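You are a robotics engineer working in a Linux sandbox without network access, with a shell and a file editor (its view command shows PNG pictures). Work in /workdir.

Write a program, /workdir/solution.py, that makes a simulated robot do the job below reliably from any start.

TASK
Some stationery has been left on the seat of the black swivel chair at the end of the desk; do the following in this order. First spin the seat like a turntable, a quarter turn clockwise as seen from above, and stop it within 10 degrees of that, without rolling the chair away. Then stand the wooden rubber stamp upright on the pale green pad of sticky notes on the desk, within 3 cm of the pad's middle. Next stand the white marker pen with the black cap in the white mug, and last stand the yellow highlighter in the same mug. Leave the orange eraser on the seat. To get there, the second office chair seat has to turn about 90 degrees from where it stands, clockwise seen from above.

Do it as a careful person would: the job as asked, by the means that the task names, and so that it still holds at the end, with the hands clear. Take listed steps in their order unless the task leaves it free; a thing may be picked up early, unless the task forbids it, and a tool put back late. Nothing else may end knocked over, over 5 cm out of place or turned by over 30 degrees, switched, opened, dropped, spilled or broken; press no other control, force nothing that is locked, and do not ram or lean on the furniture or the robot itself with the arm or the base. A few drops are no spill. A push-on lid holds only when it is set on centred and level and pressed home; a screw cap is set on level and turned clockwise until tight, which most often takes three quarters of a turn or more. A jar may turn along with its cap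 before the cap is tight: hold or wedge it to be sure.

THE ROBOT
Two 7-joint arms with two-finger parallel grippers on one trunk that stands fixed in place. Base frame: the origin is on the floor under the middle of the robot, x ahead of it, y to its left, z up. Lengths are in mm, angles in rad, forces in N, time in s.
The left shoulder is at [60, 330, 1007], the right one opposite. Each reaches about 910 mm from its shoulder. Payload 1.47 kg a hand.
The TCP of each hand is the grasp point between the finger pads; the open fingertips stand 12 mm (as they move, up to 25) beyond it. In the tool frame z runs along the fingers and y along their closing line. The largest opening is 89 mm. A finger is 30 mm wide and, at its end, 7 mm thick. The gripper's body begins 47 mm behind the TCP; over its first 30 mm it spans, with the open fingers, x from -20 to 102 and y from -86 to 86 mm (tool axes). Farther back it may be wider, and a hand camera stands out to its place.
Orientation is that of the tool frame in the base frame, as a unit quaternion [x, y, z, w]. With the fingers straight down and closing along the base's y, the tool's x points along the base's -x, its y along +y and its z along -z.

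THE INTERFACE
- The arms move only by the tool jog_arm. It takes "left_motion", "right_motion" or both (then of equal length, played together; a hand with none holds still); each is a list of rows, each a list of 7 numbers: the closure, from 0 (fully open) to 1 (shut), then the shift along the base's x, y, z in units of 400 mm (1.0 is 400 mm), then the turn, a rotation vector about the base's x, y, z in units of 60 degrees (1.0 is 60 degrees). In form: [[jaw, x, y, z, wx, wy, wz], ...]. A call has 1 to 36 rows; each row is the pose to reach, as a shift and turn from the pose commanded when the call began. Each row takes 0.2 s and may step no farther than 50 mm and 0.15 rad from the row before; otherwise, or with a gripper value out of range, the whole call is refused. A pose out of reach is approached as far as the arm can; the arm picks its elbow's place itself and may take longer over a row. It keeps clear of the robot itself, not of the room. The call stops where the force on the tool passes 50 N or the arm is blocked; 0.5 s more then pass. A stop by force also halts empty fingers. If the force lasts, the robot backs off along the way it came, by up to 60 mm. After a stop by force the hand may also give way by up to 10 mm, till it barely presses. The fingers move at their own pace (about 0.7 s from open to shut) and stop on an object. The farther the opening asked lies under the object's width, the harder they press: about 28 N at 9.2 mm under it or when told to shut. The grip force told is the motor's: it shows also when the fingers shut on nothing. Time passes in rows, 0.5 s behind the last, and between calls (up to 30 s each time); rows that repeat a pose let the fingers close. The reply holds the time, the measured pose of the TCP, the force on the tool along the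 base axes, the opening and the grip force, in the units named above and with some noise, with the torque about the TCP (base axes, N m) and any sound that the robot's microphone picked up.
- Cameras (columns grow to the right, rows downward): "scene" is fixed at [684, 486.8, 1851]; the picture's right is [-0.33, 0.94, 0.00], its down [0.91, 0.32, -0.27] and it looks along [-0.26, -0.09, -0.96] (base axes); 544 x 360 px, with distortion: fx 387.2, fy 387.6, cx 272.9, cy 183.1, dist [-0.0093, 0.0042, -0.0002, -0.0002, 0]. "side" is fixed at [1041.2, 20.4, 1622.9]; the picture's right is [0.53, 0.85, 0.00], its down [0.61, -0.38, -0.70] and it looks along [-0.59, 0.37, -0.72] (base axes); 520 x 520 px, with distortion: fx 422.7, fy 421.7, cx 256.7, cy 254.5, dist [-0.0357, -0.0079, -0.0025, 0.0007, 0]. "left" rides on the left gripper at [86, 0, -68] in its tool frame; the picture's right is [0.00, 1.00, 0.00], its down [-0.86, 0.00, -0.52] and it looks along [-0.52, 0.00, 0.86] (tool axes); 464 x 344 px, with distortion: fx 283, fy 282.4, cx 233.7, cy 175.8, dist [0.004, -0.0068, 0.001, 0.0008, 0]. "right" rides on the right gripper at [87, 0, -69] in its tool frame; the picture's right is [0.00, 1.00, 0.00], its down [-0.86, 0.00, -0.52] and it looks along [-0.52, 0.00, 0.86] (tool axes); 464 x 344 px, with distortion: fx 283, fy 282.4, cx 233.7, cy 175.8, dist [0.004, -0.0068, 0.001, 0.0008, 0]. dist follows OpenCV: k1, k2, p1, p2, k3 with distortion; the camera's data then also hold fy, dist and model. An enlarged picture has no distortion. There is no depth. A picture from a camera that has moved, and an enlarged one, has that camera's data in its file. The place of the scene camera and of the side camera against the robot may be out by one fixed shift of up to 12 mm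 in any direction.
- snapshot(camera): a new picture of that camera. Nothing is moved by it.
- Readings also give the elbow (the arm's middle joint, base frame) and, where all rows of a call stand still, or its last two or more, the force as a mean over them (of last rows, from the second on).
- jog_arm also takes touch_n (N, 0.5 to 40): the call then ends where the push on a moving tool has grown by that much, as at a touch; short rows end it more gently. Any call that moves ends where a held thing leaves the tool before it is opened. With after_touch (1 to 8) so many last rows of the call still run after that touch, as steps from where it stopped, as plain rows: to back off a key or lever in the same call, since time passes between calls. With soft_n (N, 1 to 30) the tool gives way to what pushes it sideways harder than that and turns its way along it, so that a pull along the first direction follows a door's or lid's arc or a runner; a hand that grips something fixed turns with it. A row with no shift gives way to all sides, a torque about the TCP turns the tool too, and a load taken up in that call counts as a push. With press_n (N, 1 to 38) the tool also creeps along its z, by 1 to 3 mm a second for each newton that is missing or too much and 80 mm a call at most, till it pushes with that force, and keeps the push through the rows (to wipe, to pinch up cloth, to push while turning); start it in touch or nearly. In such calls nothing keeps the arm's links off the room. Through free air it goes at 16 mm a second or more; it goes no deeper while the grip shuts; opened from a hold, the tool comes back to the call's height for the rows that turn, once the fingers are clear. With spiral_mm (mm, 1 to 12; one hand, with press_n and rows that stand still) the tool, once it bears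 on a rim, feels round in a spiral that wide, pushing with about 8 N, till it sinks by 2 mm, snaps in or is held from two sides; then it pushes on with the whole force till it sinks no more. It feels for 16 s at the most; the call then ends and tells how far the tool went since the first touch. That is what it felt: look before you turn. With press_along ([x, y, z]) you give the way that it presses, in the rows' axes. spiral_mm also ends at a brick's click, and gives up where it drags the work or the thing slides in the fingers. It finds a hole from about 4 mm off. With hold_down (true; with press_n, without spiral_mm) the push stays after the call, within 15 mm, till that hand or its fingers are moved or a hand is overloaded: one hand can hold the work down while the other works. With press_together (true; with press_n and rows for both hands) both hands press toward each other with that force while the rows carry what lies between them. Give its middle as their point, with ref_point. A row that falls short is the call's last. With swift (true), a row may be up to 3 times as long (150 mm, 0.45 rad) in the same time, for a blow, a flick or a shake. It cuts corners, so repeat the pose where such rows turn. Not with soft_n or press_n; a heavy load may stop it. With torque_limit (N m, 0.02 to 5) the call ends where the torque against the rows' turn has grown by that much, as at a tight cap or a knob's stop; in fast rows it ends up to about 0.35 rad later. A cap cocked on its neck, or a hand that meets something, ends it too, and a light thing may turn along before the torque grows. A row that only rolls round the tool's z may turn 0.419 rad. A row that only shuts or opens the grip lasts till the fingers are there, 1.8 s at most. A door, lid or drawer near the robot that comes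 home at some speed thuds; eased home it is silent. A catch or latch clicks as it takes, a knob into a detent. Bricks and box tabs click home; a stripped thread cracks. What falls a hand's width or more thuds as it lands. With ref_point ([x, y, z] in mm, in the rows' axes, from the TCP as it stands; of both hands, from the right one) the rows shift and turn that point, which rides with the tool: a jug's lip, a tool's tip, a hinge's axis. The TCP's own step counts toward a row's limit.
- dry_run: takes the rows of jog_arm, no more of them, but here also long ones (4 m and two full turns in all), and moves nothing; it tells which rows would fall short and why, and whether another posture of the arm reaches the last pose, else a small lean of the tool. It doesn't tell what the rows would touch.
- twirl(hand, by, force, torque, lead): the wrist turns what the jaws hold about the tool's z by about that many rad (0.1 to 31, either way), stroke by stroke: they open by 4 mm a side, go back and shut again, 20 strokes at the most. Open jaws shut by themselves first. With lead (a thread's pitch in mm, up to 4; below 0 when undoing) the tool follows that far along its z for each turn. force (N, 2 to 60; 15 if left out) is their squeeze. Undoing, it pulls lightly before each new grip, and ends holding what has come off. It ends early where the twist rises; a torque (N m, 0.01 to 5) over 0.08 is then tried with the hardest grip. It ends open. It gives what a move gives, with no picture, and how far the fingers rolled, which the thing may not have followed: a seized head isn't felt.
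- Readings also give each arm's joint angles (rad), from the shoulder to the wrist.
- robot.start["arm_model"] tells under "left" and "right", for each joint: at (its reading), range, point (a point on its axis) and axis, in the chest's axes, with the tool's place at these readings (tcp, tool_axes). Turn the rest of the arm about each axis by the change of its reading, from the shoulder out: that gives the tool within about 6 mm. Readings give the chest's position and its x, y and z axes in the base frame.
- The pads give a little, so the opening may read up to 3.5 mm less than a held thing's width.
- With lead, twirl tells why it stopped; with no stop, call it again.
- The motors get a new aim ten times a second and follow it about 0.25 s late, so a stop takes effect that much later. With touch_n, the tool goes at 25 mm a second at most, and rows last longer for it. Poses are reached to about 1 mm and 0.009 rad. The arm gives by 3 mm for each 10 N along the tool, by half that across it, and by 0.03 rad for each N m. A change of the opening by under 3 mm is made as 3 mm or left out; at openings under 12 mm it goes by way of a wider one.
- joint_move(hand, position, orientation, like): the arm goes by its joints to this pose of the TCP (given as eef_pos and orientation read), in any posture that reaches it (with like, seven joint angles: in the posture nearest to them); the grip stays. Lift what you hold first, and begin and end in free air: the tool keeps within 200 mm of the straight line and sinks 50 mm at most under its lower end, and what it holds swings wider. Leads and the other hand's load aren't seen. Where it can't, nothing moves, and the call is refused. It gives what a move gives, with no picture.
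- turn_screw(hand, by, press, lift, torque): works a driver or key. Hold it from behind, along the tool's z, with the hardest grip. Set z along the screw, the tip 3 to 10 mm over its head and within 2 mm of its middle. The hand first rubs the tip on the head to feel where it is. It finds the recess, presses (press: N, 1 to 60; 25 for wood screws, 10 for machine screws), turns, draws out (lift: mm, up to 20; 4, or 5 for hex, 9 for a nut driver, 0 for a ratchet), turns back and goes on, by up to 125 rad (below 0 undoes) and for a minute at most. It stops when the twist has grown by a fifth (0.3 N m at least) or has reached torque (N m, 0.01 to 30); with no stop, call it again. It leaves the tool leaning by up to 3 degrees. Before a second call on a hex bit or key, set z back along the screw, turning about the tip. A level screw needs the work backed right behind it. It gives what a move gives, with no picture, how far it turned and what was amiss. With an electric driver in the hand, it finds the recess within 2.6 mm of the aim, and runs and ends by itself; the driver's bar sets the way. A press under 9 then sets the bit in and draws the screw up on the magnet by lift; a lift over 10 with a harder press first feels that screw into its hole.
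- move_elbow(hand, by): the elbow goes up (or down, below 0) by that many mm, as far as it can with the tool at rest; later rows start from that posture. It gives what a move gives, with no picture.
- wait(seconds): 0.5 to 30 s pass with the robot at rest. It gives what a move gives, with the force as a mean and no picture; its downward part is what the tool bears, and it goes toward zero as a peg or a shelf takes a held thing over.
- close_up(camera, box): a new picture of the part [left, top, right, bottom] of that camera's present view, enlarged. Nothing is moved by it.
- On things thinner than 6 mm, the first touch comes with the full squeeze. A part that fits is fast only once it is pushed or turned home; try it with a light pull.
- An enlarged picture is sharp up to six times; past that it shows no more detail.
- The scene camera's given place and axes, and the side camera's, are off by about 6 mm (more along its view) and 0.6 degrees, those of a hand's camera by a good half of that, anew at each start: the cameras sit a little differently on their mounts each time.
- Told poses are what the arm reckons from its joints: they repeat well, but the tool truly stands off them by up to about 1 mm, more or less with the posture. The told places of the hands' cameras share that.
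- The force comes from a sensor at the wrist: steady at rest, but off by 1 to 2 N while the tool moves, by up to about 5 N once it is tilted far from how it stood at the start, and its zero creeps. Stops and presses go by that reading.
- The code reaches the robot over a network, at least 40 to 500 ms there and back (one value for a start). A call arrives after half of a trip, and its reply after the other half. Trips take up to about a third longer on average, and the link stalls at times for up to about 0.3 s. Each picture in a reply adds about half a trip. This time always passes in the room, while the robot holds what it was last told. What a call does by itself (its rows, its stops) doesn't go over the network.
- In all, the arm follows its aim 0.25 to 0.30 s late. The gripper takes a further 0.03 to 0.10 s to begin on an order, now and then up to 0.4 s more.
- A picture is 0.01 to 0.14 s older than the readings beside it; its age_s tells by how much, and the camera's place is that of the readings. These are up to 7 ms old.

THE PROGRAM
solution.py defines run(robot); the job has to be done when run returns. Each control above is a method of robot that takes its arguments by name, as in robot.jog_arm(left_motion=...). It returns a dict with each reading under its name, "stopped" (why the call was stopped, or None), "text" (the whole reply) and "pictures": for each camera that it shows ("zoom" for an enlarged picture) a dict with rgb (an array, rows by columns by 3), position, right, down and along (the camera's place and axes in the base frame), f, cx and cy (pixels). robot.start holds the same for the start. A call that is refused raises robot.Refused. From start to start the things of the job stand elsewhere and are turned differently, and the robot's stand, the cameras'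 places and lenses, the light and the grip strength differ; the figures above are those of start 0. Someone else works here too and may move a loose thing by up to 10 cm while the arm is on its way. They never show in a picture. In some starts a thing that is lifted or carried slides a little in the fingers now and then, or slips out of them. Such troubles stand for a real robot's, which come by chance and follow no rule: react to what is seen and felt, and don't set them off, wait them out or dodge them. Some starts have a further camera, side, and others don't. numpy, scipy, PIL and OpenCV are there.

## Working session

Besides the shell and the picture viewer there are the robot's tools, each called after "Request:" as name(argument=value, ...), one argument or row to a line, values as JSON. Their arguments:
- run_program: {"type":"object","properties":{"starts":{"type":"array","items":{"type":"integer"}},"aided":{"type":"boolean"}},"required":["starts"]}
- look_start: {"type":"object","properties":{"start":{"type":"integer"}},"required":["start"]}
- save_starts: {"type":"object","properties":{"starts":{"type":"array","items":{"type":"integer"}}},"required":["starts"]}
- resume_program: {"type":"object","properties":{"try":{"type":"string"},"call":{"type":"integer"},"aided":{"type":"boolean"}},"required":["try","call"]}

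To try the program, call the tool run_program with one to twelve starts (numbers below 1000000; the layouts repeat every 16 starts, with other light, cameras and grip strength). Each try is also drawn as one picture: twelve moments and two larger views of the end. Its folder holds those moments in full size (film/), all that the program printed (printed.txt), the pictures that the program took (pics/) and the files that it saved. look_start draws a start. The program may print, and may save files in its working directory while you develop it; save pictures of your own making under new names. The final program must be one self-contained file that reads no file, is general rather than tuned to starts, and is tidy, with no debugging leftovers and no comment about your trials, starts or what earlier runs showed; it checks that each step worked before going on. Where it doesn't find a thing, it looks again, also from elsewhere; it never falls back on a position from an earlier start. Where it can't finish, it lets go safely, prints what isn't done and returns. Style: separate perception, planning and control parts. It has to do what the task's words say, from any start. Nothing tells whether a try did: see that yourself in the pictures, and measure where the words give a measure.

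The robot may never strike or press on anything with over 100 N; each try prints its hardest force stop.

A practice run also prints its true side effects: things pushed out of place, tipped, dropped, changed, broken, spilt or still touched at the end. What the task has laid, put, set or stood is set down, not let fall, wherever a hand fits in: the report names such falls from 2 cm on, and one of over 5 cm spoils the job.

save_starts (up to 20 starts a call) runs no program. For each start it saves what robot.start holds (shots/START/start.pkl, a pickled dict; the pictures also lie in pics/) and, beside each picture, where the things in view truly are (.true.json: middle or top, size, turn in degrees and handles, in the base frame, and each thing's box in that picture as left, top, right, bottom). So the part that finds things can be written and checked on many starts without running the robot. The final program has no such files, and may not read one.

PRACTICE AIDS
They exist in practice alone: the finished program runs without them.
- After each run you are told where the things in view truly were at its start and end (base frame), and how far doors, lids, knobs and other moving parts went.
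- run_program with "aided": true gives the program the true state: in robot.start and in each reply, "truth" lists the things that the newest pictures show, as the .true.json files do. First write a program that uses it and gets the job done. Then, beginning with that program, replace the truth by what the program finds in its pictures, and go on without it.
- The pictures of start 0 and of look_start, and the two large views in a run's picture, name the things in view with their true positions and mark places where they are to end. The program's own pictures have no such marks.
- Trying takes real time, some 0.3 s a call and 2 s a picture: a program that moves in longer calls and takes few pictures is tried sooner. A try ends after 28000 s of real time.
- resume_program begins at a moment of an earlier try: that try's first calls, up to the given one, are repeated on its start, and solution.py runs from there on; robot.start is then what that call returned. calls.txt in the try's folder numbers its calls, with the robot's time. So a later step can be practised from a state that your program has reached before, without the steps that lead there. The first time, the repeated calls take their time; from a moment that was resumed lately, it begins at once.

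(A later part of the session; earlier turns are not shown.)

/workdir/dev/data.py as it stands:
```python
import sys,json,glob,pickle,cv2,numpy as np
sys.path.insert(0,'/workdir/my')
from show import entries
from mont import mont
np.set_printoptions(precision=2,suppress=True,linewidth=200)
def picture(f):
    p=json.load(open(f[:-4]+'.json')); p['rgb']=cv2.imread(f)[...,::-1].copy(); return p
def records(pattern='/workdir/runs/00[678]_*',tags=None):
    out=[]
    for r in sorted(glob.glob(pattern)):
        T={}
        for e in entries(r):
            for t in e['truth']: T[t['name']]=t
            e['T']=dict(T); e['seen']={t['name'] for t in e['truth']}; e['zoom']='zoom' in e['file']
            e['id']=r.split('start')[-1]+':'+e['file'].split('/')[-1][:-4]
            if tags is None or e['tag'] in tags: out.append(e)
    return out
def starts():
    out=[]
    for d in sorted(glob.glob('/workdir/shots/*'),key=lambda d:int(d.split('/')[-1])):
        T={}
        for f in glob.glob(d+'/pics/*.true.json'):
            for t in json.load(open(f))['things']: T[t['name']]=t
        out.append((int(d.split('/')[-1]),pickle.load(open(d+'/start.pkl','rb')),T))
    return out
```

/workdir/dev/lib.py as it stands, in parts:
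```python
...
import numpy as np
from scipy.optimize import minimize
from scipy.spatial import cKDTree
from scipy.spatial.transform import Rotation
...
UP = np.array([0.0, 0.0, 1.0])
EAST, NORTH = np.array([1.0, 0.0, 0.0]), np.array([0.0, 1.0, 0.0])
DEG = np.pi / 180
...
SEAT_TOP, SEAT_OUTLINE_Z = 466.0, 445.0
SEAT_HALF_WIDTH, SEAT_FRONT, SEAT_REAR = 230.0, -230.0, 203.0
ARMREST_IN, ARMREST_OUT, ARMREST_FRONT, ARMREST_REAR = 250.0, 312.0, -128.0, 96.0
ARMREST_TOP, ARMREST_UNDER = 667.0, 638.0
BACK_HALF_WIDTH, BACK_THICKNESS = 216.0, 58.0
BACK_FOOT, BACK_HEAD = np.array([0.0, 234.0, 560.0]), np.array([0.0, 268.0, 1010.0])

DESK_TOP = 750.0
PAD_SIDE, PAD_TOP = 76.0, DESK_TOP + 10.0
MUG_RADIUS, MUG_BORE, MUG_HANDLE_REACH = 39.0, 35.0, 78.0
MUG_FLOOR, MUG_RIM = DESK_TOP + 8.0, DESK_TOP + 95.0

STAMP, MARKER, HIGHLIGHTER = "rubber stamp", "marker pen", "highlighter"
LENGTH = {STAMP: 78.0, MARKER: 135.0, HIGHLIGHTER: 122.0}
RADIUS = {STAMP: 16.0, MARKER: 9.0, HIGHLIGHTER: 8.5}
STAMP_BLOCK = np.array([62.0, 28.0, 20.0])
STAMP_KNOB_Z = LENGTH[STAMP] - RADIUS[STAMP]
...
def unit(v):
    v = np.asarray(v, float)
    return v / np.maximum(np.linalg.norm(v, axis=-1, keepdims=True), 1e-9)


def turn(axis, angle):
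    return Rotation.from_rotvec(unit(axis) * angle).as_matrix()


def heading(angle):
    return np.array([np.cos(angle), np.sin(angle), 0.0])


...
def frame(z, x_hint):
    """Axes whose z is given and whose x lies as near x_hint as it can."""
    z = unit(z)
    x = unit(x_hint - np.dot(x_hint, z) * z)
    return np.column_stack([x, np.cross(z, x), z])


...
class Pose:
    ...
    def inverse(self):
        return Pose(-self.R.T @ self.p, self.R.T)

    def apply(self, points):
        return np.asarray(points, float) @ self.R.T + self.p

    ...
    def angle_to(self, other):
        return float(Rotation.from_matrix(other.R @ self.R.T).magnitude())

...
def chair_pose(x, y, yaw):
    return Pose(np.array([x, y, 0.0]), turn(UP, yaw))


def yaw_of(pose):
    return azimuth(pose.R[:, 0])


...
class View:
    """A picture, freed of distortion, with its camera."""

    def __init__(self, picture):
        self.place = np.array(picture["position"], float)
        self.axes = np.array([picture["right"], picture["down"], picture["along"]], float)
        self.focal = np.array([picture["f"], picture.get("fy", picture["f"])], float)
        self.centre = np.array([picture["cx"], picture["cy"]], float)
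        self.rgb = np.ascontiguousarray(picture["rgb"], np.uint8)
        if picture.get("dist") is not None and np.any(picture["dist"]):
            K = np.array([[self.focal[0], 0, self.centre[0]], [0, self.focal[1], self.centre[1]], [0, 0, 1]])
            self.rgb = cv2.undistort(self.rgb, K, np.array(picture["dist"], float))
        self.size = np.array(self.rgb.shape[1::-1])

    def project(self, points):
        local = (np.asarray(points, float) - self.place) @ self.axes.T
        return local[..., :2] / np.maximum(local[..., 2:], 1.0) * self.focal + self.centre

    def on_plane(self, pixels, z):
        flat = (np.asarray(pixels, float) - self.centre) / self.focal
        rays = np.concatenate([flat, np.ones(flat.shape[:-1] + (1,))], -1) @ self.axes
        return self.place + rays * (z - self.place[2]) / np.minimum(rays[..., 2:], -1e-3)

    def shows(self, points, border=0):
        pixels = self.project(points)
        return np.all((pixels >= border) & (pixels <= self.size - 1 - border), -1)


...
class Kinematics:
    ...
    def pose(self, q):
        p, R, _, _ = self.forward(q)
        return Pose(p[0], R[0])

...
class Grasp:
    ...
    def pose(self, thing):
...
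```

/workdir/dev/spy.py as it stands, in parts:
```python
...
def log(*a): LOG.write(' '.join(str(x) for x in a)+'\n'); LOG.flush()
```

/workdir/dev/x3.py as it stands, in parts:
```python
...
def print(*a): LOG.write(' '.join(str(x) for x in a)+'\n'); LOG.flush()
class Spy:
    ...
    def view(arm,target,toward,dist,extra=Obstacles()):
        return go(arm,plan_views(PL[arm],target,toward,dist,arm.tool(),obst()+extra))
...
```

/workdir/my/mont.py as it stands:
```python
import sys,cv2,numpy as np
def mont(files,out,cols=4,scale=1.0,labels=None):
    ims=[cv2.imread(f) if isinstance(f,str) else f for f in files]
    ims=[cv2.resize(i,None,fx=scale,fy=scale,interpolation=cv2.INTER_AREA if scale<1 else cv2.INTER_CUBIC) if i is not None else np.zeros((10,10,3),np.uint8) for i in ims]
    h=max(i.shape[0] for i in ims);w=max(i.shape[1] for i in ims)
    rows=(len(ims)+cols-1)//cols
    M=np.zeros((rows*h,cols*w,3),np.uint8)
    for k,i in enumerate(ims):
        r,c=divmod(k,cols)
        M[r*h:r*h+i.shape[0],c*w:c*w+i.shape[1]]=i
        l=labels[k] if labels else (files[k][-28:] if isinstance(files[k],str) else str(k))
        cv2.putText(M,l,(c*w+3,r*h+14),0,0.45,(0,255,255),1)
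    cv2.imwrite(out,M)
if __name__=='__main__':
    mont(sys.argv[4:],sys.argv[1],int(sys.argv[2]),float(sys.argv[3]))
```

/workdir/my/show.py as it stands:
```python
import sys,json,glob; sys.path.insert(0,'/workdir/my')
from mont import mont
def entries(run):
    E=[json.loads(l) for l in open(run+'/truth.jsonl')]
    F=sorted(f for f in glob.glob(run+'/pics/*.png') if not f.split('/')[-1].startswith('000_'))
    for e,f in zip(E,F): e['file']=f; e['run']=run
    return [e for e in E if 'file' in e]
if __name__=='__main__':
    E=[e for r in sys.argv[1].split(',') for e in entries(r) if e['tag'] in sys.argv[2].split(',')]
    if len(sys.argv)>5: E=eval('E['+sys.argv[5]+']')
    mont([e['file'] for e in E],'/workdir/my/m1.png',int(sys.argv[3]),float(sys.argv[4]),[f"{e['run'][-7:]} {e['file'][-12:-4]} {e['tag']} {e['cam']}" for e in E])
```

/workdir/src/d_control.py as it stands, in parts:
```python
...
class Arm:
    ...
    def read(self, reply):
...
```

```bash
cd /workdir; python3 - <<'EOF'
s=open('src/a_common.py').read()
s=s.replace("""BACK_HALF_WIDTH, BACK_THICKNESS = 216.0, 58.0
BACK_FOOT, BACK_HEAD = np.array([0.0, 234.0, 560.0]), np.array([0.0, 268.0, 1010.0])
""","""BACK_HALF_WIDTH, BACK_THICKNESS, BACK_BULGE = 216.0, 58.0, 22.0
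BACK_FOOT, BACK_HEAD = np.array([0.0, 234.0, 560.0]), np.array([0.0, 268.0, 1010.0])
BACK_HEIGHT = float(np.linalg.norm(BACK_HEAD - BACK_FOOT))
""")
s=s.replace("""MUG_FLOOR, MUG_RIM = DESK_TOP + 8.0, DESK_TOP + 95.0
""","""MUG_FLOOR, MUG_RIM = DESK_TOP + 7.0, DESK_TOP + 95.0
BIN_RADIUS, BIN_RIM = 118.0, DESK_TOP + 190.0
""")
s=s.replace("""STAMP, MARKER, HIGHLIGHTER = "rubber stamp", "marker pen", "highlighter"
LENGTH = {STAMP: 78.0, MARKER: 135.0, HIGHLIGHTER: 122.0}
RADIUS = {STAMP: 16.0, MARKER: 9.0, HIGHLIGHTER: 8.5}
""","""STAMP, MARKER, HIGHLIGHTER, ERASER = "rubber stamp", "marker pen", "highlighter", "eraser"
LENGTH = {STAMP: 78.0, MARKER: 135.0, HIGHLIGHTER: 122.0, ERASER: 62.0}
RADIUS = {STAMP: 16.0, MARKER: 9.0, HIGHLIGHTER: 8.5, ERASER: 11.0}
MARKER_BODY = (7.0, 86.0)  # its white part, from the foot
""")
s=s.replace("""def yaw_of(pose):""","""def backrest_pose():
    return Pose(BACK_FOOT, frame(BACK_HEAD - BACK_FOOT, EAST))


def yaw_of(pose):""")
s=s.replace("from scipy.optimize import minimize\n","")
open('src/a_common.py','w').write(s)
EOF
cat > src/b_perception.py <<'EOF'

# ======================================================================================
# Perception
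# ======================================================================================

def ramp(x, low, high):
    return np.clip((x - low) / (high - low), 0, 1)


# Tones, from a pixel's log brightness and its log ratios of red to green and green to blue.
# An edge of a thing shows as a step of about 1 or more in its tone. ANY is a step either way.
DARK, BRIGHT, ANY, YELLOW, WOOD, ORANGE, MINT, GREEN = range(8)
TONES = {
    DARK: lambda light, rg, gb: -3 * light,
    BRIGHT: lambda light, rg, gb: 3 * light - 3 * np.maximum(np.abs(rg) + np.abs(gb) - 0.25, 0),
    ANY: lambda light, rg, gb: 3 * light,
    YELLOW: lambda light, rg, gb: 2.5 * ramp(gb - 1.5 * rg, 0.12, 0.5) * ramp(rg, -0.13, -0.03),
    WOOD: lambda light, rg, gb: (2.5 * ramp(rg, 0.05, 0.2) * ramp(gb, 0.08, 0.25) * ramp(rg, 0.56, 0.44)
                                 * ramp(gb - 1.5 * rg, 0.35, 0.15)),
    ORANGE: lambda light, rg, gb: 2.5 * ramp(rg, 0.3, 0.5) * ramp(gb, 0.35, 0.6),
    MINT: lambda light, rg, gb: 1.5 * light - 12 * np.clip(rg, -0.22, 0.06) * ramp(gb, 0.45, 0.3),
    GREEN: lambda light, rg, gb: 2.5 * ramp(-rg, 0.25, 0.5) * ramp(gb, 0.1, 0.3),
}


class View:
    """A picture, freed of distortion, with its camera."""

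    def __init__(self, picture):
        self.place = np.array(picture["position"], float)
        self.axes = np.array([picture["right"], picture["down"], picture["along"]], float)
        self.focal = np.array([picture["f"], picture.get("fy", picture["f"])], float)
        self.centre = np.array([picture["cx"], picture["cy"]], float)
        rgb = np.asarray(picture["rgb"], np.float32)
        self.size = np.array(rgb.shape[1::-1])
        if picture.get("dist") is not None and np.any(picture["dist"]):
            K = np.array([[self.focal[0], 0, self.centre[0]], [0, self.focal[1], self.centre[1]], [0, 0, 1]])
            maps = cv2.initUndistortRectifyMap(K, np.array(picture["dist"], float), None, K, rgb.shape[1::-1], cv2.CV_32FC1)
            rgb = cv2.remap(rgb, *maps, cv2.INTER_LINEAR, borderMode=cv2.BORDER_REPLICATE)
        red, green, blue = np.log(cv2.GaussianBlur(rgb, (0, 0), 0.8) + 6).transpose(2, 0, 1)
        self.colour = (np.log(rgb.mean(2) + 6), red - green, green - blue)
        self._tones = {}

    def project(self, points):
        local = (np.asarray(points, float) - self.place) @ self.axes.T
        return local[..., :2] / np.maximum(local[..., 2:], 1.0) * self.focal + self.centre

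    def shows(self, points, border=0):
        pixels = self.project(points)
        return np.all((pixels >= border) & (pixels <= self.size - 1 - border), -1)

    def pixel_size(self, point):
        return float(np.linalg.norm(point - self.place) / self.focal[0])

    def sample(self, tone, pixels, blur):
        """The tone at rows of pixels, blurred by so many pixels."""
        key = tone, round(blur, 1)
        if key not in self._tones:
            self._tones[key] = cv2.GaussianBlur(TONES[tone](*self.colour).astype(np.float32), (0, 0), key[1])
        return cv2.remap(self._tones[key], np.ascontiguousarray(pixels, np.float32), None, cv2.INTER_LINEAR,
                         borderMode=cv2.BORDER_REPLICATE)


class Outline:
    """Short pieces of a thing's edges, in its own frame, each with the tone on its inner side.

    A piece runs along a step through a point, at a radius from it. It shows when just one of its
    two faces is turned to the camera.
    """

    def __init__(self):
        self.pieces = []

    def _add(self, tone, point, step, out, faces, radius=0.0, depth=99.0):
        self.pieces.append(np.concatenate([point, step, out, *faces, [radius, depth, tone]]))
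        return self

    def line(self, tone, a, b, out, faces, count):
        a, b = np.array(a, float), np.array(b, float)
        for share in (np.arange(count) + 0.5) / count:
            self._add(tone, a + share * (b - a), (b - a) / count, out, faces)
        return self

    def block(self, tone, low, high, spacing, corner=0.0, within=Pose(np.zeros(3))):
        """The silhouette of a box whose edges stop short of its rounded corners."""
        bounds, axes = np.array([low, high], float), within.R.T
        for along, first, second in itertools.product(range(3), (0, 1), (0, 1)):
            i, j = (along + 1) % 3, (along + 2) % 3
            ends = bounds + [[corner], [-corner]]
            ends[:, i], ends[:, j] = bounds[first, i], bounds[second, j]
            length = ends[1, along] - ends[0, along]
            if length > spacing / 3:
                faces = (2 * first - 1) * axes[i], (2 * second - 1) * axes[j]
                self.line(tone, *within.apply(ends), sum(faces), faces, int(np.ceil(length / spacing)))
        return self

    def rod(self, tone, low, high, radius, count):
        """The two sides of a round part along z."""
        for share, side in itertools.product((np.arange(count) + 0.5) / count, (-1, 1)):
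            self._add(tone, (low + share * (high - low)) * UP, (high - low) / count * UP, side * ASKEW, (UP, -UP), radius)
        return self

    def ring(self, tone, z, radius, count, out, faces, depth=99.0):
        """A circle about z. Its outward direction and its faces are given as (radial, z) pairs."""
        for angle in np.arange(count) * 2 * np.pi / count:
            radial = heading(angle)
            self._add(tone, radius * radial + z * UP, np.cross(UP, radial) * 2 * np.pi * radius / count,
                      out[0] * radial + out[1] * UP, [r * radial + h * UP for r, h in faces], depth=depth)
        return self

    def ball(self, tone, centre, radius):
        for direction, side in itertools.product(itertools.product((1, 0, -1), repeat=3), (-1, 1)):
            if direction > (0, 0, 0):
                step = unit(direction)
                self._add(tone, centre, step * radius / 3, side * ASKEW, (step, -step), radius)
        return self

    def match(self, view, p, R, width, hidden=None):
        """How well the view bears the outline out at each pose, from -1 to 1.

        Tones are compared at the given width on either side of the edges.
        """
        pieces = np.array(self.pieces, np.float32)
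        point, step, out, first, second = (pieces[:, k:k + 3] for k in range(0, 15, 3))
        radius, depth, tones = pieces[:, 15:].T
        pixel = view.pixel_size(p.mean(0))
        width = max(width, 1.2 * pixel)
        eye = np.einsum("pji,pj->pi", R, view.place - p).astype(np.float32)
        rays = point - eye[:, None]
        normal = np.cross(step, rays)
        span = np.sqrt(np.einsum("pmi,pmi->pm", normal, normal)) + 1e-6
        normal *= (np.sign(np.einsum("pmi,mi->pm", normal, out)) / span)[..., None]
        weight = span * ((np.einsum("pmi,mi->pm", rays, first) < 0) ^ (np.einsum("pmi,mi->pm", rays, second) < 0))
        if hidden:
            weight *= ~hidden(view, point @ R.transpose(0, 2, 1) + p[:, None])
        to_camera = (view.axes @ R).transpose(0, 2, 1).astype(np.float32)
        rays, normal = rays @ to_camera, normal @ to_camera
        sides = []
        for offset in (radius - np.minimum(width, depth), radius + np.float32(width)):
            local = rays + offset[:, None] * normal
            sides.append(local[..., :2] / np.maximum(local[..., 2:], 1) * view.focal.astype(np.float32)
                         + view.centre.astype(np.float32))
        contrast = np.zeros_like(span)
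        for tone in np.unique(tones).astype(int):
            inner, outer = (view.sample(tone, side[:, tones == tone], 0.5 * width / pixel) for side in sides)
            contrast[:, tones == tone] = np.abs(inner - outer) if tone == ANY else inner - outer
        across, down = sides[1][..., 0], sides[1][..., 1]
        contrast *= (across > 0) & (down > 0) & (across < view.size[0] - 1) & (down < view.size[1] - 1)
        return (weight * contrast / np.sqrt(1 + contrast ** 2)).sum(1) / (weight.sum(1) + 1e-6)


ASKEW = unit([0.83, 0.51, 0.23])  # parallel to none of the outlines' steps
SILHOUETTE_TOP, SILHOUETTE_FOOT = ((1, 1), ((1, 0), (0, 1))), ((1, -1), ((1, 0), (0, -1)))
FROM_ABOVE, FROM_OUTSIDE = ((0, 1), (0, 0)), ((1, 0), (0, 0))


def chair_outline():
    shape = Outline().block(DARK, [-SEAT_HALF_WIDTH, SEAT_FRONT, SEAT_OUTLINE_Z - 1],
                            [SEAT_HALF_WIDTH, SEAT_REAR, SEAT_OUTLINE_Z], 70, corner=45)
    for low, high in ((ARMREST_IN, ARMREST_OUT), (-ARMREST_OUT, -ARMREST_IN)):
        shape.block(DARK, [low, ARMREST_FRONT, ARMREST_UNDER], [high, ARMREST_REAR, ARMREST_TOP], 45, corner=12)
    return shape.block(DARK, [-BACK_HALF_WIDTH, -BACK_THICKNESS / 2, 0], [BACK_HALF_WIDTH, BACK_THICKNESS / 2, BACK_HEIGHT],
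                       110, corner=45, within=backrest_pose())


def desk_outline():
    """The corner nearest the chair; the top stretches from there along x and against y."""
    return (Outline().line(BRIGHT, [10, 0, 0], [520, 0, 0], NORTH, (UP, 0 * UP), 14)
            .line(BRIGHT, [0, -10, 0], [0, -360, 0], -EAST, (UP, 0 * UP), 10))


def pad_outline():
    return Outline().block(MINT, [-PAD_SIDE / 2, -PAD_SIDE / 2, DESK_TOP - PAD_TOP + 4], [PAD_SIDE / 2, PAD_SIDE / 2, 0], 16, corner=2)


def mug_outline():
    height, lip = MUG_RIM - DESK_TOP, (MUG_RADIUS - MUG_BORE) / 2
    return (Outline().ring(BRIGHT, height, MUG_RADIUS, 24, *SILHOUETTE_TOP, depth=lip)
            .ring(BRIGHT, height, MUG_BORE, 24, (-1, 0), FROM_ABOVE, depth=lip)
            .rod(ANY, 6, height, MUG_RADIUS, 5).ring(ANY, 2, MUG_RADIUS - 1, 16, *SILHOUETTE_FOOT))


def bin_outline():
    return (Outline().ring(GREEN, 0, BIN_RADIUS, 24, (1, 0), FROM_ABOVE, depth=10)
            .ring(GREEN, 0, BIN_RADIUS - 22, 24, (-1, 0), FROM_ABOVE, depth=10))


def thing_outline(name):
    length, radius, shape = LENGTH[name], RADIUS[name], Outline()
    if name == STAMP:
        shape.block(WOOD, STAMP_BLOCK * [-0.5, -0.5, 0.1], STAMP_BLOCK * [0.5, 0.5, 1], 13, corner=2)
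        return shape.rod(WOOD, STAMP_BLOCK[2] + 4, STAMP_KNOB_Z - radius, 8, 2).ball(WOOD, STAMP_KNOB_Z * UP, radius)
    if name == ERASER:
        return shape.block(ORANGE, [-5, -radius, 0], [1, radius, 42], 12)
    if name == HIGHLIGHTER:
        return (shape.rod(YELLOW, 8, length - 3, radius, 9).ring(YELLOW, 8, radius, 8, (0, -1), FROM_OUTSIDE)
                .ring(YELLOW, length, radius - 1, 8, *SILHOUETTE_TOP))
    low, high = MARKER_BODY
    return (shape.rod(BRIGHT, low, high, radius, 7).ring(BRIGHT, low, radius, 8, (0, -1), FROM_OUTSIDE)
            .ring(BRIGHT, high, radius, 8, (0, 1), FROM_OUTSIDE).rod(ANY, high + 3, length - 3, radius, 4))


@dataclass
class Search:
    """Poses around a guess: shifted along, and turned about, the axes of a hub, within six limits.

    Steps are as fine as a width in mm; turns count by the lever.
    """
    guess: Pose
    hub: Pose
    limits: tuple
    lever: float

    def poses(self, moves):
        turns = Rotation.from_rotvec(moves[:, 3:] @ self.hub.R.T / self.lever).as_matrix()
        return self.hub.p + moves[:, :3] @ self.hub.R.T + turns @ (self.guess.p - self.hub.p), turns @ self.guess.R

    def run(self, rate, coarse, fine, keep=5):
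        """The best (score, pose) pairs under rate(places, axes, width), best first."""
        reach = np.array(self.limits, float) * np.repeat([1, self.lever], 3)
        grid = np.stack(np.meshgrid(*[np.linspace(-r, r, 1 + 2 * int(np.ceil(r / coarse))) for r in reach]), -1).reshape(-1, 6)
        scores = np.concatenate([rate(*self.poses(part), coarse) for part in np.array_split(grid, 1 + len(grid) // 2000)])
        rng, found = np.random.default_rng(0), []
        for _ in range(min(keep, len(grid))):
            best = grid[scores.argmax()]
            scores[np.abs(grid - best).max(1) < 2.5 * coarse] = -2
            for spread in np.geomspace(0.8 * coarse, 0.15 * fine, 7):
                moves = np.clip(best + spread * rng.normal(size=(120, 6)) * (reach > 0), -reach, reach)
                best = moves[np.argsort(-rate(*self.poses(moves), max(fine, spread)))[:8]].mean(0)
            p, R = self.poses(best[None])
            found.append((float(rate(p, R, fine)[0]), Pose(p[0], R[0])))
        return sorted(found, key=lambda pair: -pair[0])


def fit(views, outline, search, coarse, fine, keep=5, hidden=None):
    """Poses of the outline that the views bear out together: (score, pose) pairs, best first."""
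    return search.run(lambda p, R, width: np.mean([outline.match(view, p, R, width, hidden) for view in views], 0),
                      coarse, fine, keep)


def sliding(guess, reach, spin, lever, about=None):
    """A search over a level plane, so far along x and y and so far round."""
    return Search(guess, Pose(guess.p if about is None else about), (*np.broadcast_to(reach, 2), 0, 0, 0, spin), lever)
EOF
cat > dev/mk.sh <<'EOF'
cd /workdir; cat src/[a-c]_*.py > dev/lib.py
EOF
sh dev/mk.sh; cd dev; cat > t11.py <<'EOF'
from lib import *
from data import *
import time
for s,d,T in starts():
    V={k:View(p) for k,p in d['pictures'].items()}; pv=np.array(T['second office chair seat']['pivot']); row=[s]
    vs=[V[k] for k in('left','right','scene')]; t=time.time()
    F=fit(vs,chair_outline(),sliding(chair_pose(550,350,0),(200,300),np.pi,300),26,5)
    sc,c=F[0]; alt=[f[0] for f in F if np.linalg.norm(f[1].p-c.p)>30 or f[1].angle_to(c)>.2]
    print(s,'chair %.2f alt %.2f'%(sc,max(alt+[0])),(c.p-pv)[:2],'%.1f'%(yaw_of(c)/DEG),'%.1fs'%(time.time()-t),end=' | '); t=time.time()
    F=fit(vs,desk_outline(),sliding(Pose(np.array([300,0,750.])),(150,250),.2,300),14,4); sc,c=F[0]
    print('desk %.2f'%sc,(c.p-pv)[:2],'%.1f'%(yaw_of(c)/DEG),end=' | ')
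    F=fit(vs[1:],bin_outline(),sliding(Pose(np.array([750,-300,BIN_RIM])),(250,300),0,300),14,4); sc,c=F[0]
    print('bin %.2f'%sc,(c.p-pv)[:2],'%.1fs'%(time.time()-t))
EOF
python3 t11.py
```

```text
0 chair 0.30 alt 0.28 [-2.94  5.28] -0.2 1.8s | desk 0.44 [-269.28 -379.33] -0.2 | bin 0.23 [ 266.92 -653.62] 0.3s
1 chair 0.40 alt 0.38 [-3.04 -2.51] 0.3 1.6s | desk 0.49 [-325.31 -386.83] 0.2 | bin 0.21 [ 269.51 -658.47] 0.3s
2 chair 0.38 alt 0.30 [1.84 1.42] -0.5 1.6s | desk 0.49 [-272.04 -383.53] -0.1 | bin 0.10 [ 275.66 -665.27] 0.3s
3 chair 0.25 alt 0.22 [ -0.8  -34.99] -180.0 1.6s | desk 0.41 [-309.76 -388.6 ] -0.2 | bin 0.24 [ 263.18 -635.76] 0.3s
4 chair 0.31 alt 0.29 [  5.25 -24.62] 179.3 1.6s | desk 0.44 [-284.63 -382.86] -0.4 | bin 0.29 [ 259.87 -642.49] 0.3s
5 chair 0.30 alt 0.30 [  1.31 -31.79] -179.6 1.6s | desk 0.51 [-331.  -381.7] -0.2 | bin 0.21 [ 276.46 -653.4 ] 0.3s
6 chair 0.24 alt 0.23 [13.08  5.7 ] 0.7 1.6s | desk 0.45 [-299.26 -384.44] 0.3 | bin 0.23 [ 293.71 -649.03] 0.3s
7 chair 0.36 alt 0.35 [-0.03 -1.76] 0.6 1.6s | desk 0.42 [-265.52 -384.44] -0.5 | bin 0.05 [ 172.18 -484.64] 0.3s
8 chair 0.31 alt 0.29 [  7.78 -32.28] -179.4 1.6s | desk 0.53 [-264.41 -386.88] -0.2 | bin 0.10 [ 294.21 -661.21] 0.3s
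9 chair 0.40 alt 0.37 [-2.77 -0.12] -0.1 1.6s | desk 0.49 [-326.16 -387.27] 0.1 | bin 0.40 [ 267.72 -664.13] 0.3s
10 chair 0.40 alt 0.39 [  1.94 -29.03] 179.3 1.7s | desk 0.40 [-267.7  -386.65] -0.7 | bin 0.27 [ 272.46 -664.58] 0.3s
11 chair 0.40 alt 0.38 [  8.18 -35.1 ] -179.8 1.6s | desk 0.40 [-307.42 -393.86] -0.2 | bin 0.19 [ 285.74 -667.06] 0.3s
12 chair 0.40 alt 0.39 [ -7.32 -24.99] 180.0 1.7s | desk 0.53 [-279.73 -385.97] 0.0 | bin 0.08 [ 277.16 -660.27] 0.3s
13 chair 0.38 alt 0.38 [  0.4  -25.04] -179.5 1.7s | desk 0.40 [-272.4  -384.68] -0.4 | bin 0.17 [ 276.84 -651.66] 0.3s
14 chair 0.33 alt 0.32 [7.29 8.4 ] -0.2 1.7s | desk 0.32 [-273.92 -379.43] 0.2 | bin 0.15 [ 271.03 -644.14] 0.3s
15 chair 0.36 alt 0.33 [  1.06 -28.41] 179.4 1.6s | desk 0.52 [-264.26 -382.99] -0.3 | bin 0.25 [ 281.84 -653.81] 0.3s
104 chair 0.39 alt 0.31 [-17.52   0.58] 0.0 1.6s | desk 0.47 [-266.5  -380.34] 0.1 | bin 0.25 [ 269.06 -654.82] 0.3s
107 chair 0.35 alt 0.33 [  6.87 -25.32] -179.6 1.7s | desk 0.33 [-305.9  -377.89] -0.3 | bin 0.16 [ 279.35 -641.95] 0.3s
109 chair 0.46 alt 0.42 [  4.5 -30.4] 179.6 1.6s | desk 0.46 [-274.53 -386.39] 0.3 | bin 0.29 [ 278.88 -651.39] 0.3s
110 chair 0.33 alt 0.32 [  2.81 -21.38] 178.7 1.7s | desk 0.50 [-281.65 -379.2 ] -0.0 | bin 0.14 [ 277.03 -650.48] 0.3s
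112 chair 0.25 alt 0.25 [  6.15 -15.76] -0.3 1.6s | desk 0.40 [-292.64 -387.24] 0.9 | bin 0.13 [ 292.71 -669.82] 0.3s
113 chair 0.37 alt 0.36 [  5.79 -28.63] -179.8 1.6s | desk 0.45 [-270.76 -385.52] -0.2 | bin 0.39 [ 288.84 -665.95] 0.3s
114 chair 0.33 alt 0.30 [11.61 -5.46] 0.2 1.7s | desk 0.33 [-397.69 -391.1 ] -0.4 | bin 0.33 [ 293.2  -673.74] 0.3s
115 chair 0.34 alt 0.31 [ 0.07 -1.9 ] 0.1 1.6s | desk 0.46 [-267.91 -391.65] 0.4 | bin 0.30 [ 284.94 -655.22] 0.3s
117 chair 0.25 alt 0.22 [-10.37   1.67] -0.3 1.6s | desk 0.38 [-317.2  -384.76] 0.4 | bin 0.34 [ 281.06 -684.09] 0.3s
120 chair 0.28 alt 0.25 [ -2.26 -37.73] -180.0 1.6s | desk 0.34 [-297.99 -386.12] 0.3 | bin 0.21 [ 287.75 -669.46] 0.3s
122 chair 0.39 alt 0.38 [1.87 5.98] 0.0 1.5s | desk 0.41 [-321.05 -386.  ] 0.1 | bin 0.09 [ 263.3  -658.57] 0.3s
124 chair 0.31 alt 0.27 [ -0.2  -30.95] 179.5 1.6s | desk 0.45 [-267.17 -379.29] -0.4 | bin 0.09 [ 294.82 -653.5 ] 0.3s
125 chair 0.41 alt 0.38 [ 5.56 -5.95] 0.1 1.5s | desk 0.37 [-403.91 -386.17] -0.2 | bin 0.24 [ 278.82 -671.38] 0.2s
127 chair 0.34 alt 0.30 [ -2.37 -31.73] 179.5 1.6s | desk 0.36 [-316.99 -385.96] -1.0 | bin 0.31 [ 282.17 -671.23] 0.3s
128 chair 0.40 alt 0.38 [4.36 4.16] 0.4 1.6s | desk 0.39 [-291.21 -383.4 ] 0.5 | bin 0.10 [ 290.64 -653.89] 0.3s
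130 chair 0.35 alt 0.35 [  0.69 -30.38] 179.1 1.7s | desk 0.37 [-409.45 -392.95] 0.8 | bin 0.16 [ 273.38 -659.21] 0.3s
```

```bash
cd /workdir/dev; cat >> data.py <<'EOF'
def draw(view,pic,outline,pose,colour=(0,255,0),im=None,gamma=.7,scale=1):
    if im is None:
        rgb=np.asarray(pic['rgb'])
        if pic.get('dist') is not None:
            K=np.array([[view.focal[0],0,view.centre[0]],[0,view.focal[1],view.centre[1]],[0,0,1]]); rgb=cv2.undistort(rgb,K,np.array(pic['dist'],float))
        im=np.ascontiguousarray((255*(rgb[...,::-1]/255)**gamma).astype(np.uint8)); im=cv2.resize(im,None,fx=scale,fy=scale,interpolation=cv2.INTER_CUBIC)
    if outline is None: return im
    P=np.array(outline.pieces); eye=pose.inverse().apply(view.place); rays=P[:,:3]-eye
    n=np.cross(P[:,3:6],rays); n/=np.linalg.norm(n,axis=1,keepdims=True)+1e-9; n*=np.sign((n*P[:,6:9]).sum(1))[:,None]
    ok=((rays*P[:,9:12]).sum(1)<0)^((rays*P[:,12:15]).sum(1)<0)
    for u in (view.project(pose.apply(P[:,:3]+n*P[:,15:16]))[ok]+.5)*scale-.5:
        if np.abs(u).max()<5000: cv2.circle(im,tuple((u*8).round().astype(int).tolist()),10,colour,-1,cv2.LINE_AA,3)
    return im
EOF
cat > t12.py <<'EOF'
from lib import *
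from data import *
ims=[];lab=[]
for s,d,T in starts():
    if s not in (3,5,13,114): continue
    pv=np.array(T['second office chair seat']['pivot'])
    for k in ('left','right','scene'):
        p=d['pictures'][k]; v=View(p); im=draw(v,p,chair_outline(),chair_pose(pv[0],pv[1],0))
        draw(v,p,desk_outline(),Pose(np.array([pv[0]-270,pv[1]-383,750])),(0,0,255),im); draw(v,p,bin_outline(),Pose(np.array([pv[0]+275,pv[1]-654,BIN_RIM])),(255,0,0),im)
        ims.append(im); lab.append(f'{s} {k}')
mont(ims,'../my/m1.png',3,1,lab)
EOF
python3 t12.py
```

```text
(no output)
```

View /workdir/my/m1.png

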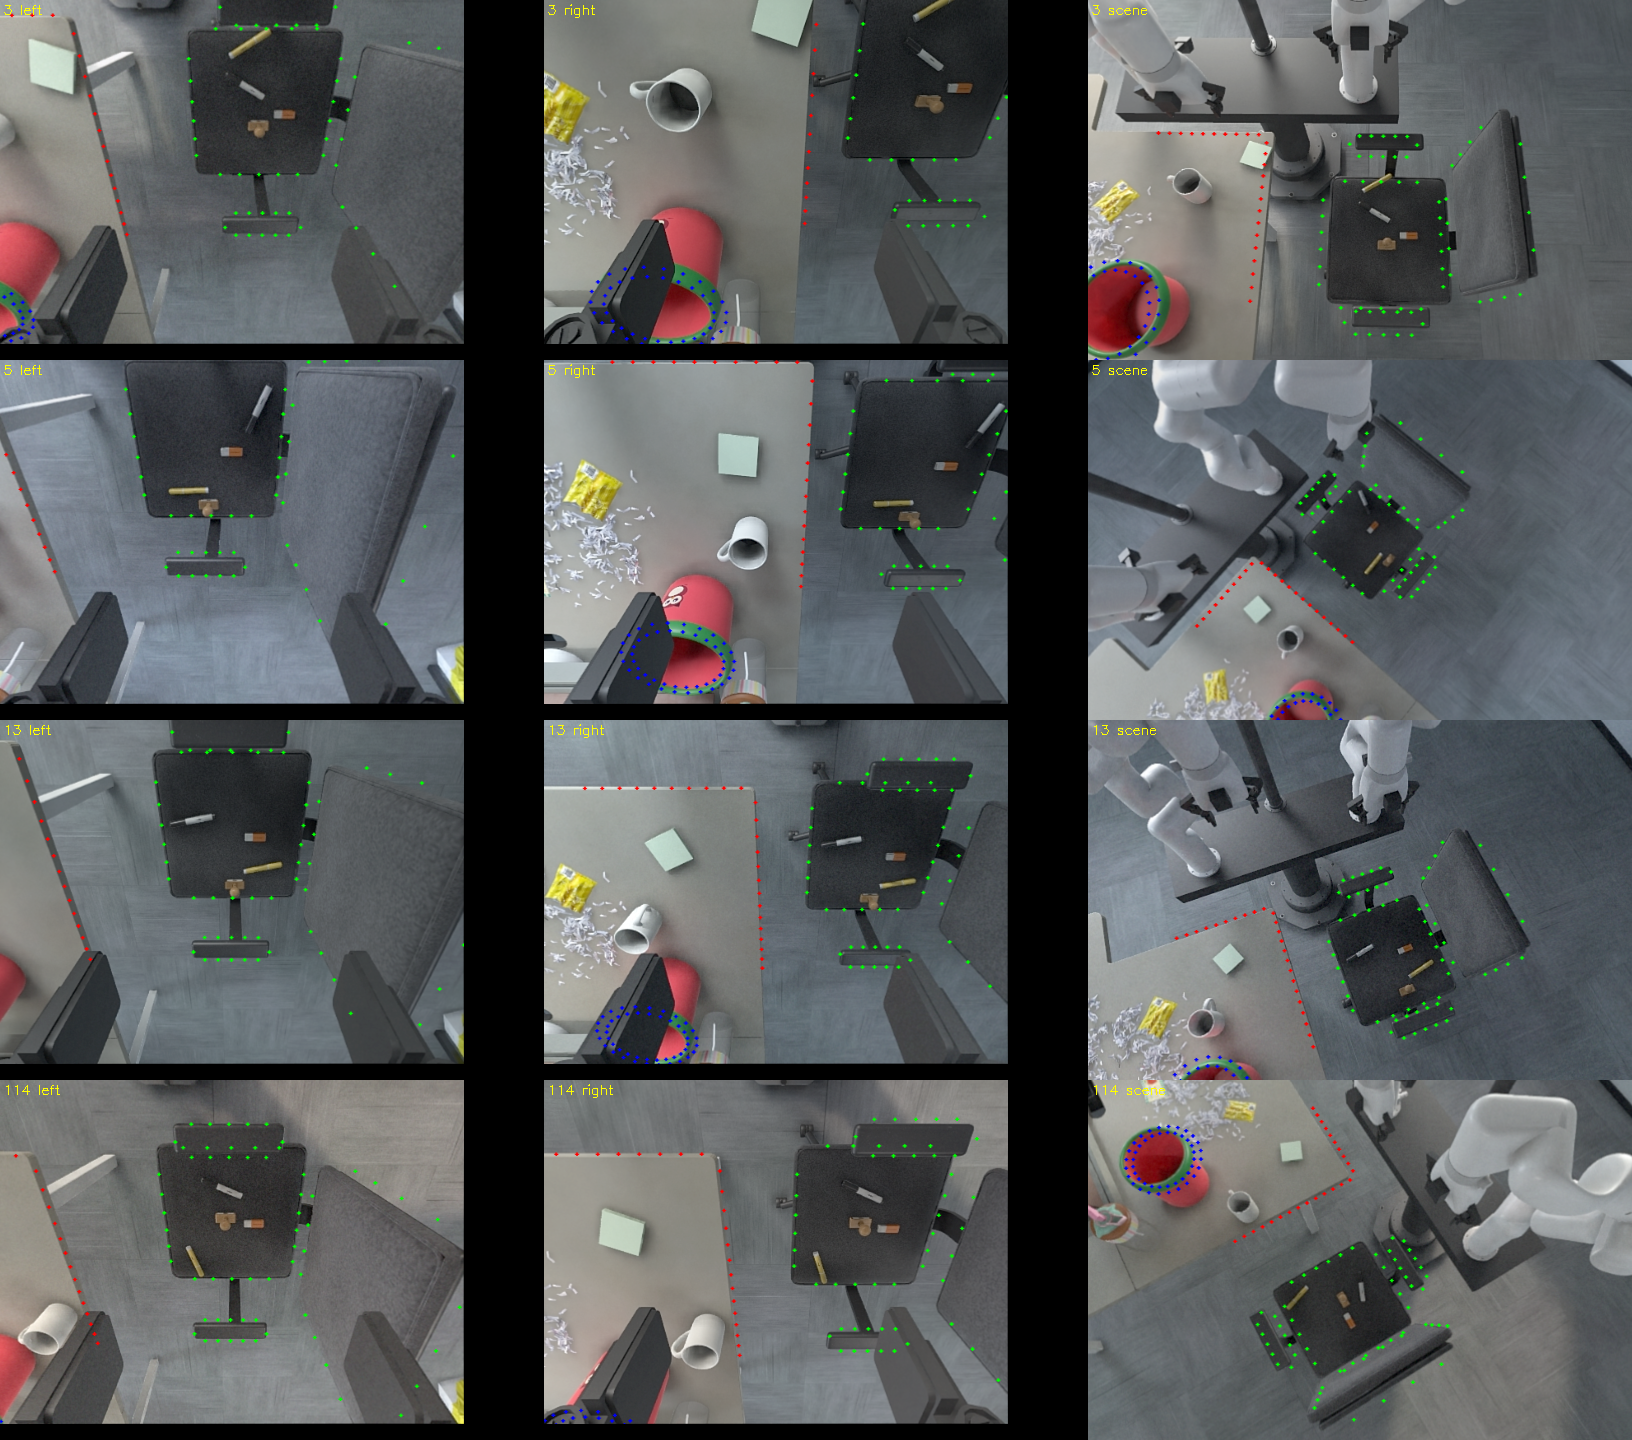

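```bash
cd /workdir/dev; cat > t13.py <<'EOF'
from lib import *
from data import *
from scipy.optimize import minimize
V=[]
for s,d,T in starts()[::2]:
    pv=np.array(T['second office chair seat']['pivot'])*[1,1,0]
    for k in ('left','right','side'): V.append((View(d['pictures'][k]),pv[None],np.eye(3)[None]))
for e in records(tags=('survey',))[::8]:
    c=e['T']['second office chair seat']; V.append((View(picture(e['file'])),np.array([c['pivot']])*[1,1,0],turn(UP,(c['now']-90)*DEG)[None]))
def sc(o,w): return np.mean([o.match(v,p,R,w)[0] for v,p,R in V])
def post(p):
    o=Outline()
    for a,b in ((p[0],p[1]),(-p[1],-p[0])): o.block(DARK,[a,p[2],440],[b,p[3],610],45,corner=30)
    return o
spine=lambda p: Outline().block(DARK,[-p[0],p[1],420],[p[0],p[2],580],45,corner=30)
def back(p,tone):
    f=np.array([0,p[2],p[3]]);h=np.array([0,p[4],p[5]])
    return Outline().block(tone,[-p[0],-p[1]/2,0],[p[0],p[1]/2,np.linalg.norm(h-f)],110,corner=45,within=Pose(f,frame(h-f,EAST)))
def arms(p):
    o=Outline()
    for a,b in ((p[0],p[1]),(-p[1],-p[0])): o.block(DARK,[a,p[2],p[4]],[b,p[3],p[5]],45,corner=12)
    return o
seat=lambda p: Outline().block(DARK,[-p[0],p[1],p[3]],[p[0],p[2],p[4]],70,corner=45)
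for name,fn,p0 in (('post',post,[272,292,-12,32]),('spine',spine,[38,228,250]),('backD',lambda p:back(p,DARK),[205,50,240,570,275,1000]),('backA',lambda p:back(p,ANY),[205,50,240,570,275,1000]),('arms',arms,[250,312,-128,96,640,667]),('seat',seat,[230,-230,203,440,450])):
    p0=np.array(p0,float)
    for w in (10,4):
        r=minimize(lambda p:-sc(fn(p),w),p0,method='Nelder-Mead',options=dict(initial_simplex=np.r_[[p0],p0+w*np.eye(len(p0))],xatol=.4,fatol=1e-4,maxfev=200)); p0=r.x
    print(name,r.x.round(1),round(r.fun,3))
EOF
time python3 t13.py
```

```text
post [267.7 286.8 -18.2  17.2] -0.643
spine [ 33.2 248.1 241.9] -0.345
backD [209.3  43.5 224.  588.3 264.9 996.2] -0.227
backA [210.   46.9 226.5 588.9 262.  997.3] -0.328
arms [ 259.8  308.9 -126.    97.3  637.5  663.7] -0.323
seat [ 234.2 -230.7  209.3  445.7  440. ] -0.475
real	0m11.913s
user	0m11.856s
sys	0m0.324s
```

```bash
cd /workdir; python3 - <<'EOF'
s=open('src/a_common.py').read()
s=s.replace("""BACK_HALF_WIDTH, BACK_THICKNESS, BACK_BULGE = 216.0, 58.0, 22.0
BACK_FOOT, BACK_HEAD = np.array([0.0, 234.0, 560.0]), np.array([0.0, 268.0, 1010.0])
""","""POST_IN, POST_OUT, POST_HALF_WIDTH = 268.0, 287.0, 18.0
SPINE_HALF_WIDTH, SPINE_FRONT, SPINE_REAR = 33.0, 238.0, 250.0
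BACK_HALF_WIDTH, BACK_HALF_THICKNESS, BACK_BULGE = 210.0, 23.0, 20.0
BACK_FOOT, BACK_HEAD = np.array([0.0, 225.0, 588.0]), np.array([0.0, 263.0, 997.0])
""")
open('src/a_common.py','w').write(s)
s=open('src/b_perception.py').read()
a=s.index("def chair_outline"); b=s.index("def desk_outline")
s=s[:a]+'''def chair_outline():
    shape = Outline().block(DARK, [-SEAT_HALF_WIDTH, SEAT_FRONT, SEAT_OUTLINE_Z - 1],
                            [SEAT_HALF_WIDTH, SEAT_REAR, SEAT_OUTLINE_Z], 70, corner=45)
    for side in (-1, 1):
        left, right = sorted([side * ARMREST_IN, side * ARMREST_OUT])
        shape.block(DARK, [left + 3, ARMREST_FRONT, ARMREST_UNDER], [right - 3, ARMREST_REAR, ARMREST_TOP - 3], 45, corner=12)
        left, right = sorted([side * POST_IN, side * POST_OUT])
        shape.block(DARK, [left, -POST_HALF_WIDTH, 440], [right, POST_HALF_WIDTH, 610], 40, corner=30, weight=4)
    shape.block(DARK, [-SPINE_HALF_WIDTH, SPINE_FRONT, 420], [SPINE_HALF_WIDTH, SPINE_REAR, 580], 40, corner=30, weight=4)
    corner = np.array([BACK_HALF_WIDTH, BACK_HALF_THICKNESS, 0])
    return shape.block(DARK, -corner, corner + BACK_HEIGHT * UP, 110, corner=45, weight=0.5, within=backrest_pose())


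'''+s[b:]
s=s.replace("def line(self, tone, a, b, out, faces, count):","def line(self, tone, a, b, out, faces, count, weight=1.0):").replace("(b - a) / count, out, faces)","weight * (b - a) / count, out, faces)")
s=s.replace("corner=0.0, within=","corner=0.0, weight=1.0, within=").replace("int(np.ceil(length / spacing)))","int(np.ceil(length / spacing)), weight)")
open('src/b_perception.py','w').write(s)
EOF
sh dev/mk.sh; cd dev; cat > t11.py <<'EOF'
from lib import *
from data import *
import time
for s,d,T in starts():
    V={k:View(p) for k,p in d['pictures'].items()}; pv=np.array(T['second office chair seat']['pivot']); row=[s]
    vs=[V[k] for k in('left','right')]; t=time.time()
    F=fit(vs,chair_outline(),sliding(chair_pose(550,350,0),(200,300),np.pi,300),26,5,keep=8)
    sc,c=F[0]; alt=[f[0] for f in F if np.linalg.norm(f[1].p-c.p)>30 or f[1].angle_to(c)>.2]
    print(s,'chair %.2f alt %.2f'%(sc,max(alt+[0])),(c.p-pv)[:2],'%.1f'%(yaw_of(c)/DEG),'%.1fs'%(time.time()-t),end=' | '); t=time.time()
    for v in ([V['right']],[V['scene']],vs+[V['scene']]):
        F=fit(v,desk_outline(),sliding(Pose(np.array([300,0,750.])),(150,250),.2,300),14,8); sc,c=F[0]
        print('desk %.2f'%sc,(c.p-pv)[:2].round(),end=' | ')
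    print()
EOF
python3 t11.py
```

```text
0 chair 0.39 alt 0.31 [0.14 5.8 ] -0.5 1.6s | desk 0.70 [-266. -375.] | desk 0.81 [-304. -381.] | desk 0.46 [-266. -380.] | 
1 chair 0.47 alt 0.36 [ 0.5  -2.73] -0.1 1.6s | desk 0.74 [-264. -379.] | desk 0.81 [-322. -388.] | desk 0.57 [-324. -388.] | 
2 chair 0.48 alt 0.36 [-7.28 -0.49] -0.6 1.5s | desk 0.64 [-271. -387.] | desk 0.73 [-403. -377.] | desk 0.53 [-275. -385.] | 
3 chair 0.42 alt 0.31 [ 1.36 -8.58] -0.2 1.5s | desk 0.49 [-124. -391.] | desk 0.86 [-310. -372.] | desk 0.46 [-308. -395.] | 
4 chair 0.47 alt 0.36 [7.12 1.55] -0.9 1.5s | desk 0.76 [-265. -384.] | desk 0.83 [-286. -366.] | desk 0.46 [-285. -379.] | 
5 chair 0.41 alt 0.36 [3.47 4.28] -0.4 1.6s | desk 0.66 [-263. -379.] | desk 0.85 [-330. -385.] | desk 0.54 [-329. -382.] | 
6 chair 0.44 alt 0.34 [0.65 1.03] 0.1 1.6s | desk 0.63 [-267. -382.] | desk 0.77 [-297. -374.] | desk 0.55 [-294. -380.] | 
7 chair 0.41 alt 0.37 [-2.41 -4.52] 0.9 1.5s | desk 0.66 [-263. -380.] | desk 0.76 [-307. -392.] | desk 0.48 [-264. -387.] | 
8 chair 0.39 alt 0.34 [-6.   -4.76] -0.4 1.5s | desk 0.74 [-264. -386.] | desk 0.84 [-286. -398.] | desk 0.61 [-264. -388.] | 
9 chair 0.46 alt 0.37 [0.21 0.53] -0.3 1.6s | desk 0.68 [-265. -384.] | desk 0.78 [-326. -392.] | desk 0.52 [-329. -390.] | 
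10 chair 0.43 alt 0.35 [ 4.24 -1.89] -0.2 1.6s | desk 0.56 [-265. -383.] | desk 0.55 [-326. -354.] | desk 0.43 [-263. -387.] | 
11 chair 0.49 alt 0.34 [ 4.38 -7.97] 1.2 1.5s | desk 0.57 [-264. -381.] | desk 0.78 [-308. -395.] | desk 0.45 [-310. -394.] | 
12 chair 0.47 alt 0.37 [-0.43 -2.5 ] -0.3 1.5s | desk 0.54 [-265. -383.] | desk 0.75 [-315. -382.] | desk 0.54 [-316. -385.] | 
13 chair 0.55 alt 0.39 [-3.57 -3.88] 0.3 1.5s | desk 0.56 [-278. -389.] | desk 0.73 [-401. -250.] | desk 0.46 [-275. -388.] | 
14 chair 0.50 alt 0.35 [6.82 6.36] -0.4 1.5s | desk 0.49 [-276. -382.] | desk 0.71 [-419. -217.] | desk 0.40 [-280. -380.] | 
15 chair 0.46 alt 0.35 [-0.53  0.87] -0.0 1.5s | desk 0.61 [-264. -384.] | desk 0.78 [-296. -384.] | desk 0.53 [-260. -382.] | 
104 chair 0.49 alt 0.35 [ 0.36 -0.6 ] 0.6 1.6s | desk 0.73 [-264. -377.] | desk 0.80 [-280. -379.] | desk 0.50 [-264. -380.] | 
107 chair 0.50 alt 0.40 [ 6.84 -1.99] -0.2 1.5s | desk 0.56 [-257. -288.] | desk 0.86 [-310. -375.] | desk 0.38 [-312. -381.] | 
109 chair 0.53 alt 0.36 [ 2.9  -3.57] 0.1 1.6s | desk 0.66 [-278. -385.] | desk 0.76 [-399. -170.] | desk 0.49 [-274. -389.] | 
110 chair 0.44 alt 0.33 [-3.13  3.9 ] 0.1 1.5s | desk 0.56 [-284. -379.] | desk 0.69 [-424. -238.] | desk 0.49 [-283. -382.] | 
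112 chair 0.48 alt 0.34 [-2.57  2.67] -0.4 1.6s | desk 0.57 [-270. -382.] | desk 0.75 [-290. -401.] | desk 0.42 [-296. -392.] | 
113 chair 0.47 alt 0.37 [-2.18  0.87] -0.3 1.5s | desk 0.65 [-264. -381.] | desk 0.78 [-312. -390.] | desk 0.51 [-266. -386.] | 
114 chair 0.52 alt 0.34 [-0.54 -5.33] -0.3 1.5s | desk 0.46 [-265. -384.] | desk 0.73 [-377. -136.] | desk 0.39 [-399. -393.] | 
115 chair 0.40 alt 0.34 [ 3.14 -3.42] 0.1 1.5s | desk 0.76 [-266. -378.] | desk 0.82 [-313. -389.] | desk 0.55 [-266. -389.] | 
117 chair 0.48 alt 0.35 [-4.45  0.09] -0.3 1.5s | desk 0.60 [-266. -382.] | desk 0.71 [-309. -406.] | desk 0.39 [-316. -381.] | 
120 chair 0.45 alt 0.36 [-1.2   2.61] -0.4 1.5s | desk 0.71 [-264. -385.] | desk 0.87 [-302. -399.] | desk 0.52 [-299. -394.] | 
122 chair 0.50 alt 0.40 [ 4.44 -2.53] -0.6 1.5s | desk 0.57 [-262. -385.] | desk 0.73 [-306. -370.] | desk 0.47 [-316. -380.] | 
124 chair 0.38 alt 0.33 [-1.42  3.77] -0.6 1.5s | desk 0.69 [-263. -378.] | desk 0.86 [-306. -407.] | desk 0.45 [-302. -392.] | 
125 chair 0.53 alt 0.34 [ 1.66 -5.31] 0.2 1.6s | desk 0.57 [-270. -388.] | desk 0.75 [-395. -395.] | desk 0.40 [-404. -385.] | 
127 chair 0.42 alt 0.33 [-3.05 -4.1 ] -0.3 1.5s | desk 0.75 [-263. -381.] | desk 0.61 [-315. -391.] | desk 0.46 [-274. -390.] | 
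128 chair 0.47 alt 0.31 [1.09 3.77] 0.2 1.6s | desk 0.74 [-267. -381.] | desk 0.84 [-288. -378.] | desk 0.54 [-265. -380.] | 
130 chair 0.39 alt 0.30 [ 2.68 -3.29] -0.4 1.5s | desk 0.44 [-283. -393.] | desk 0.80 [-408. -231.] | desk 0.41 [-409. -394.] | 
```

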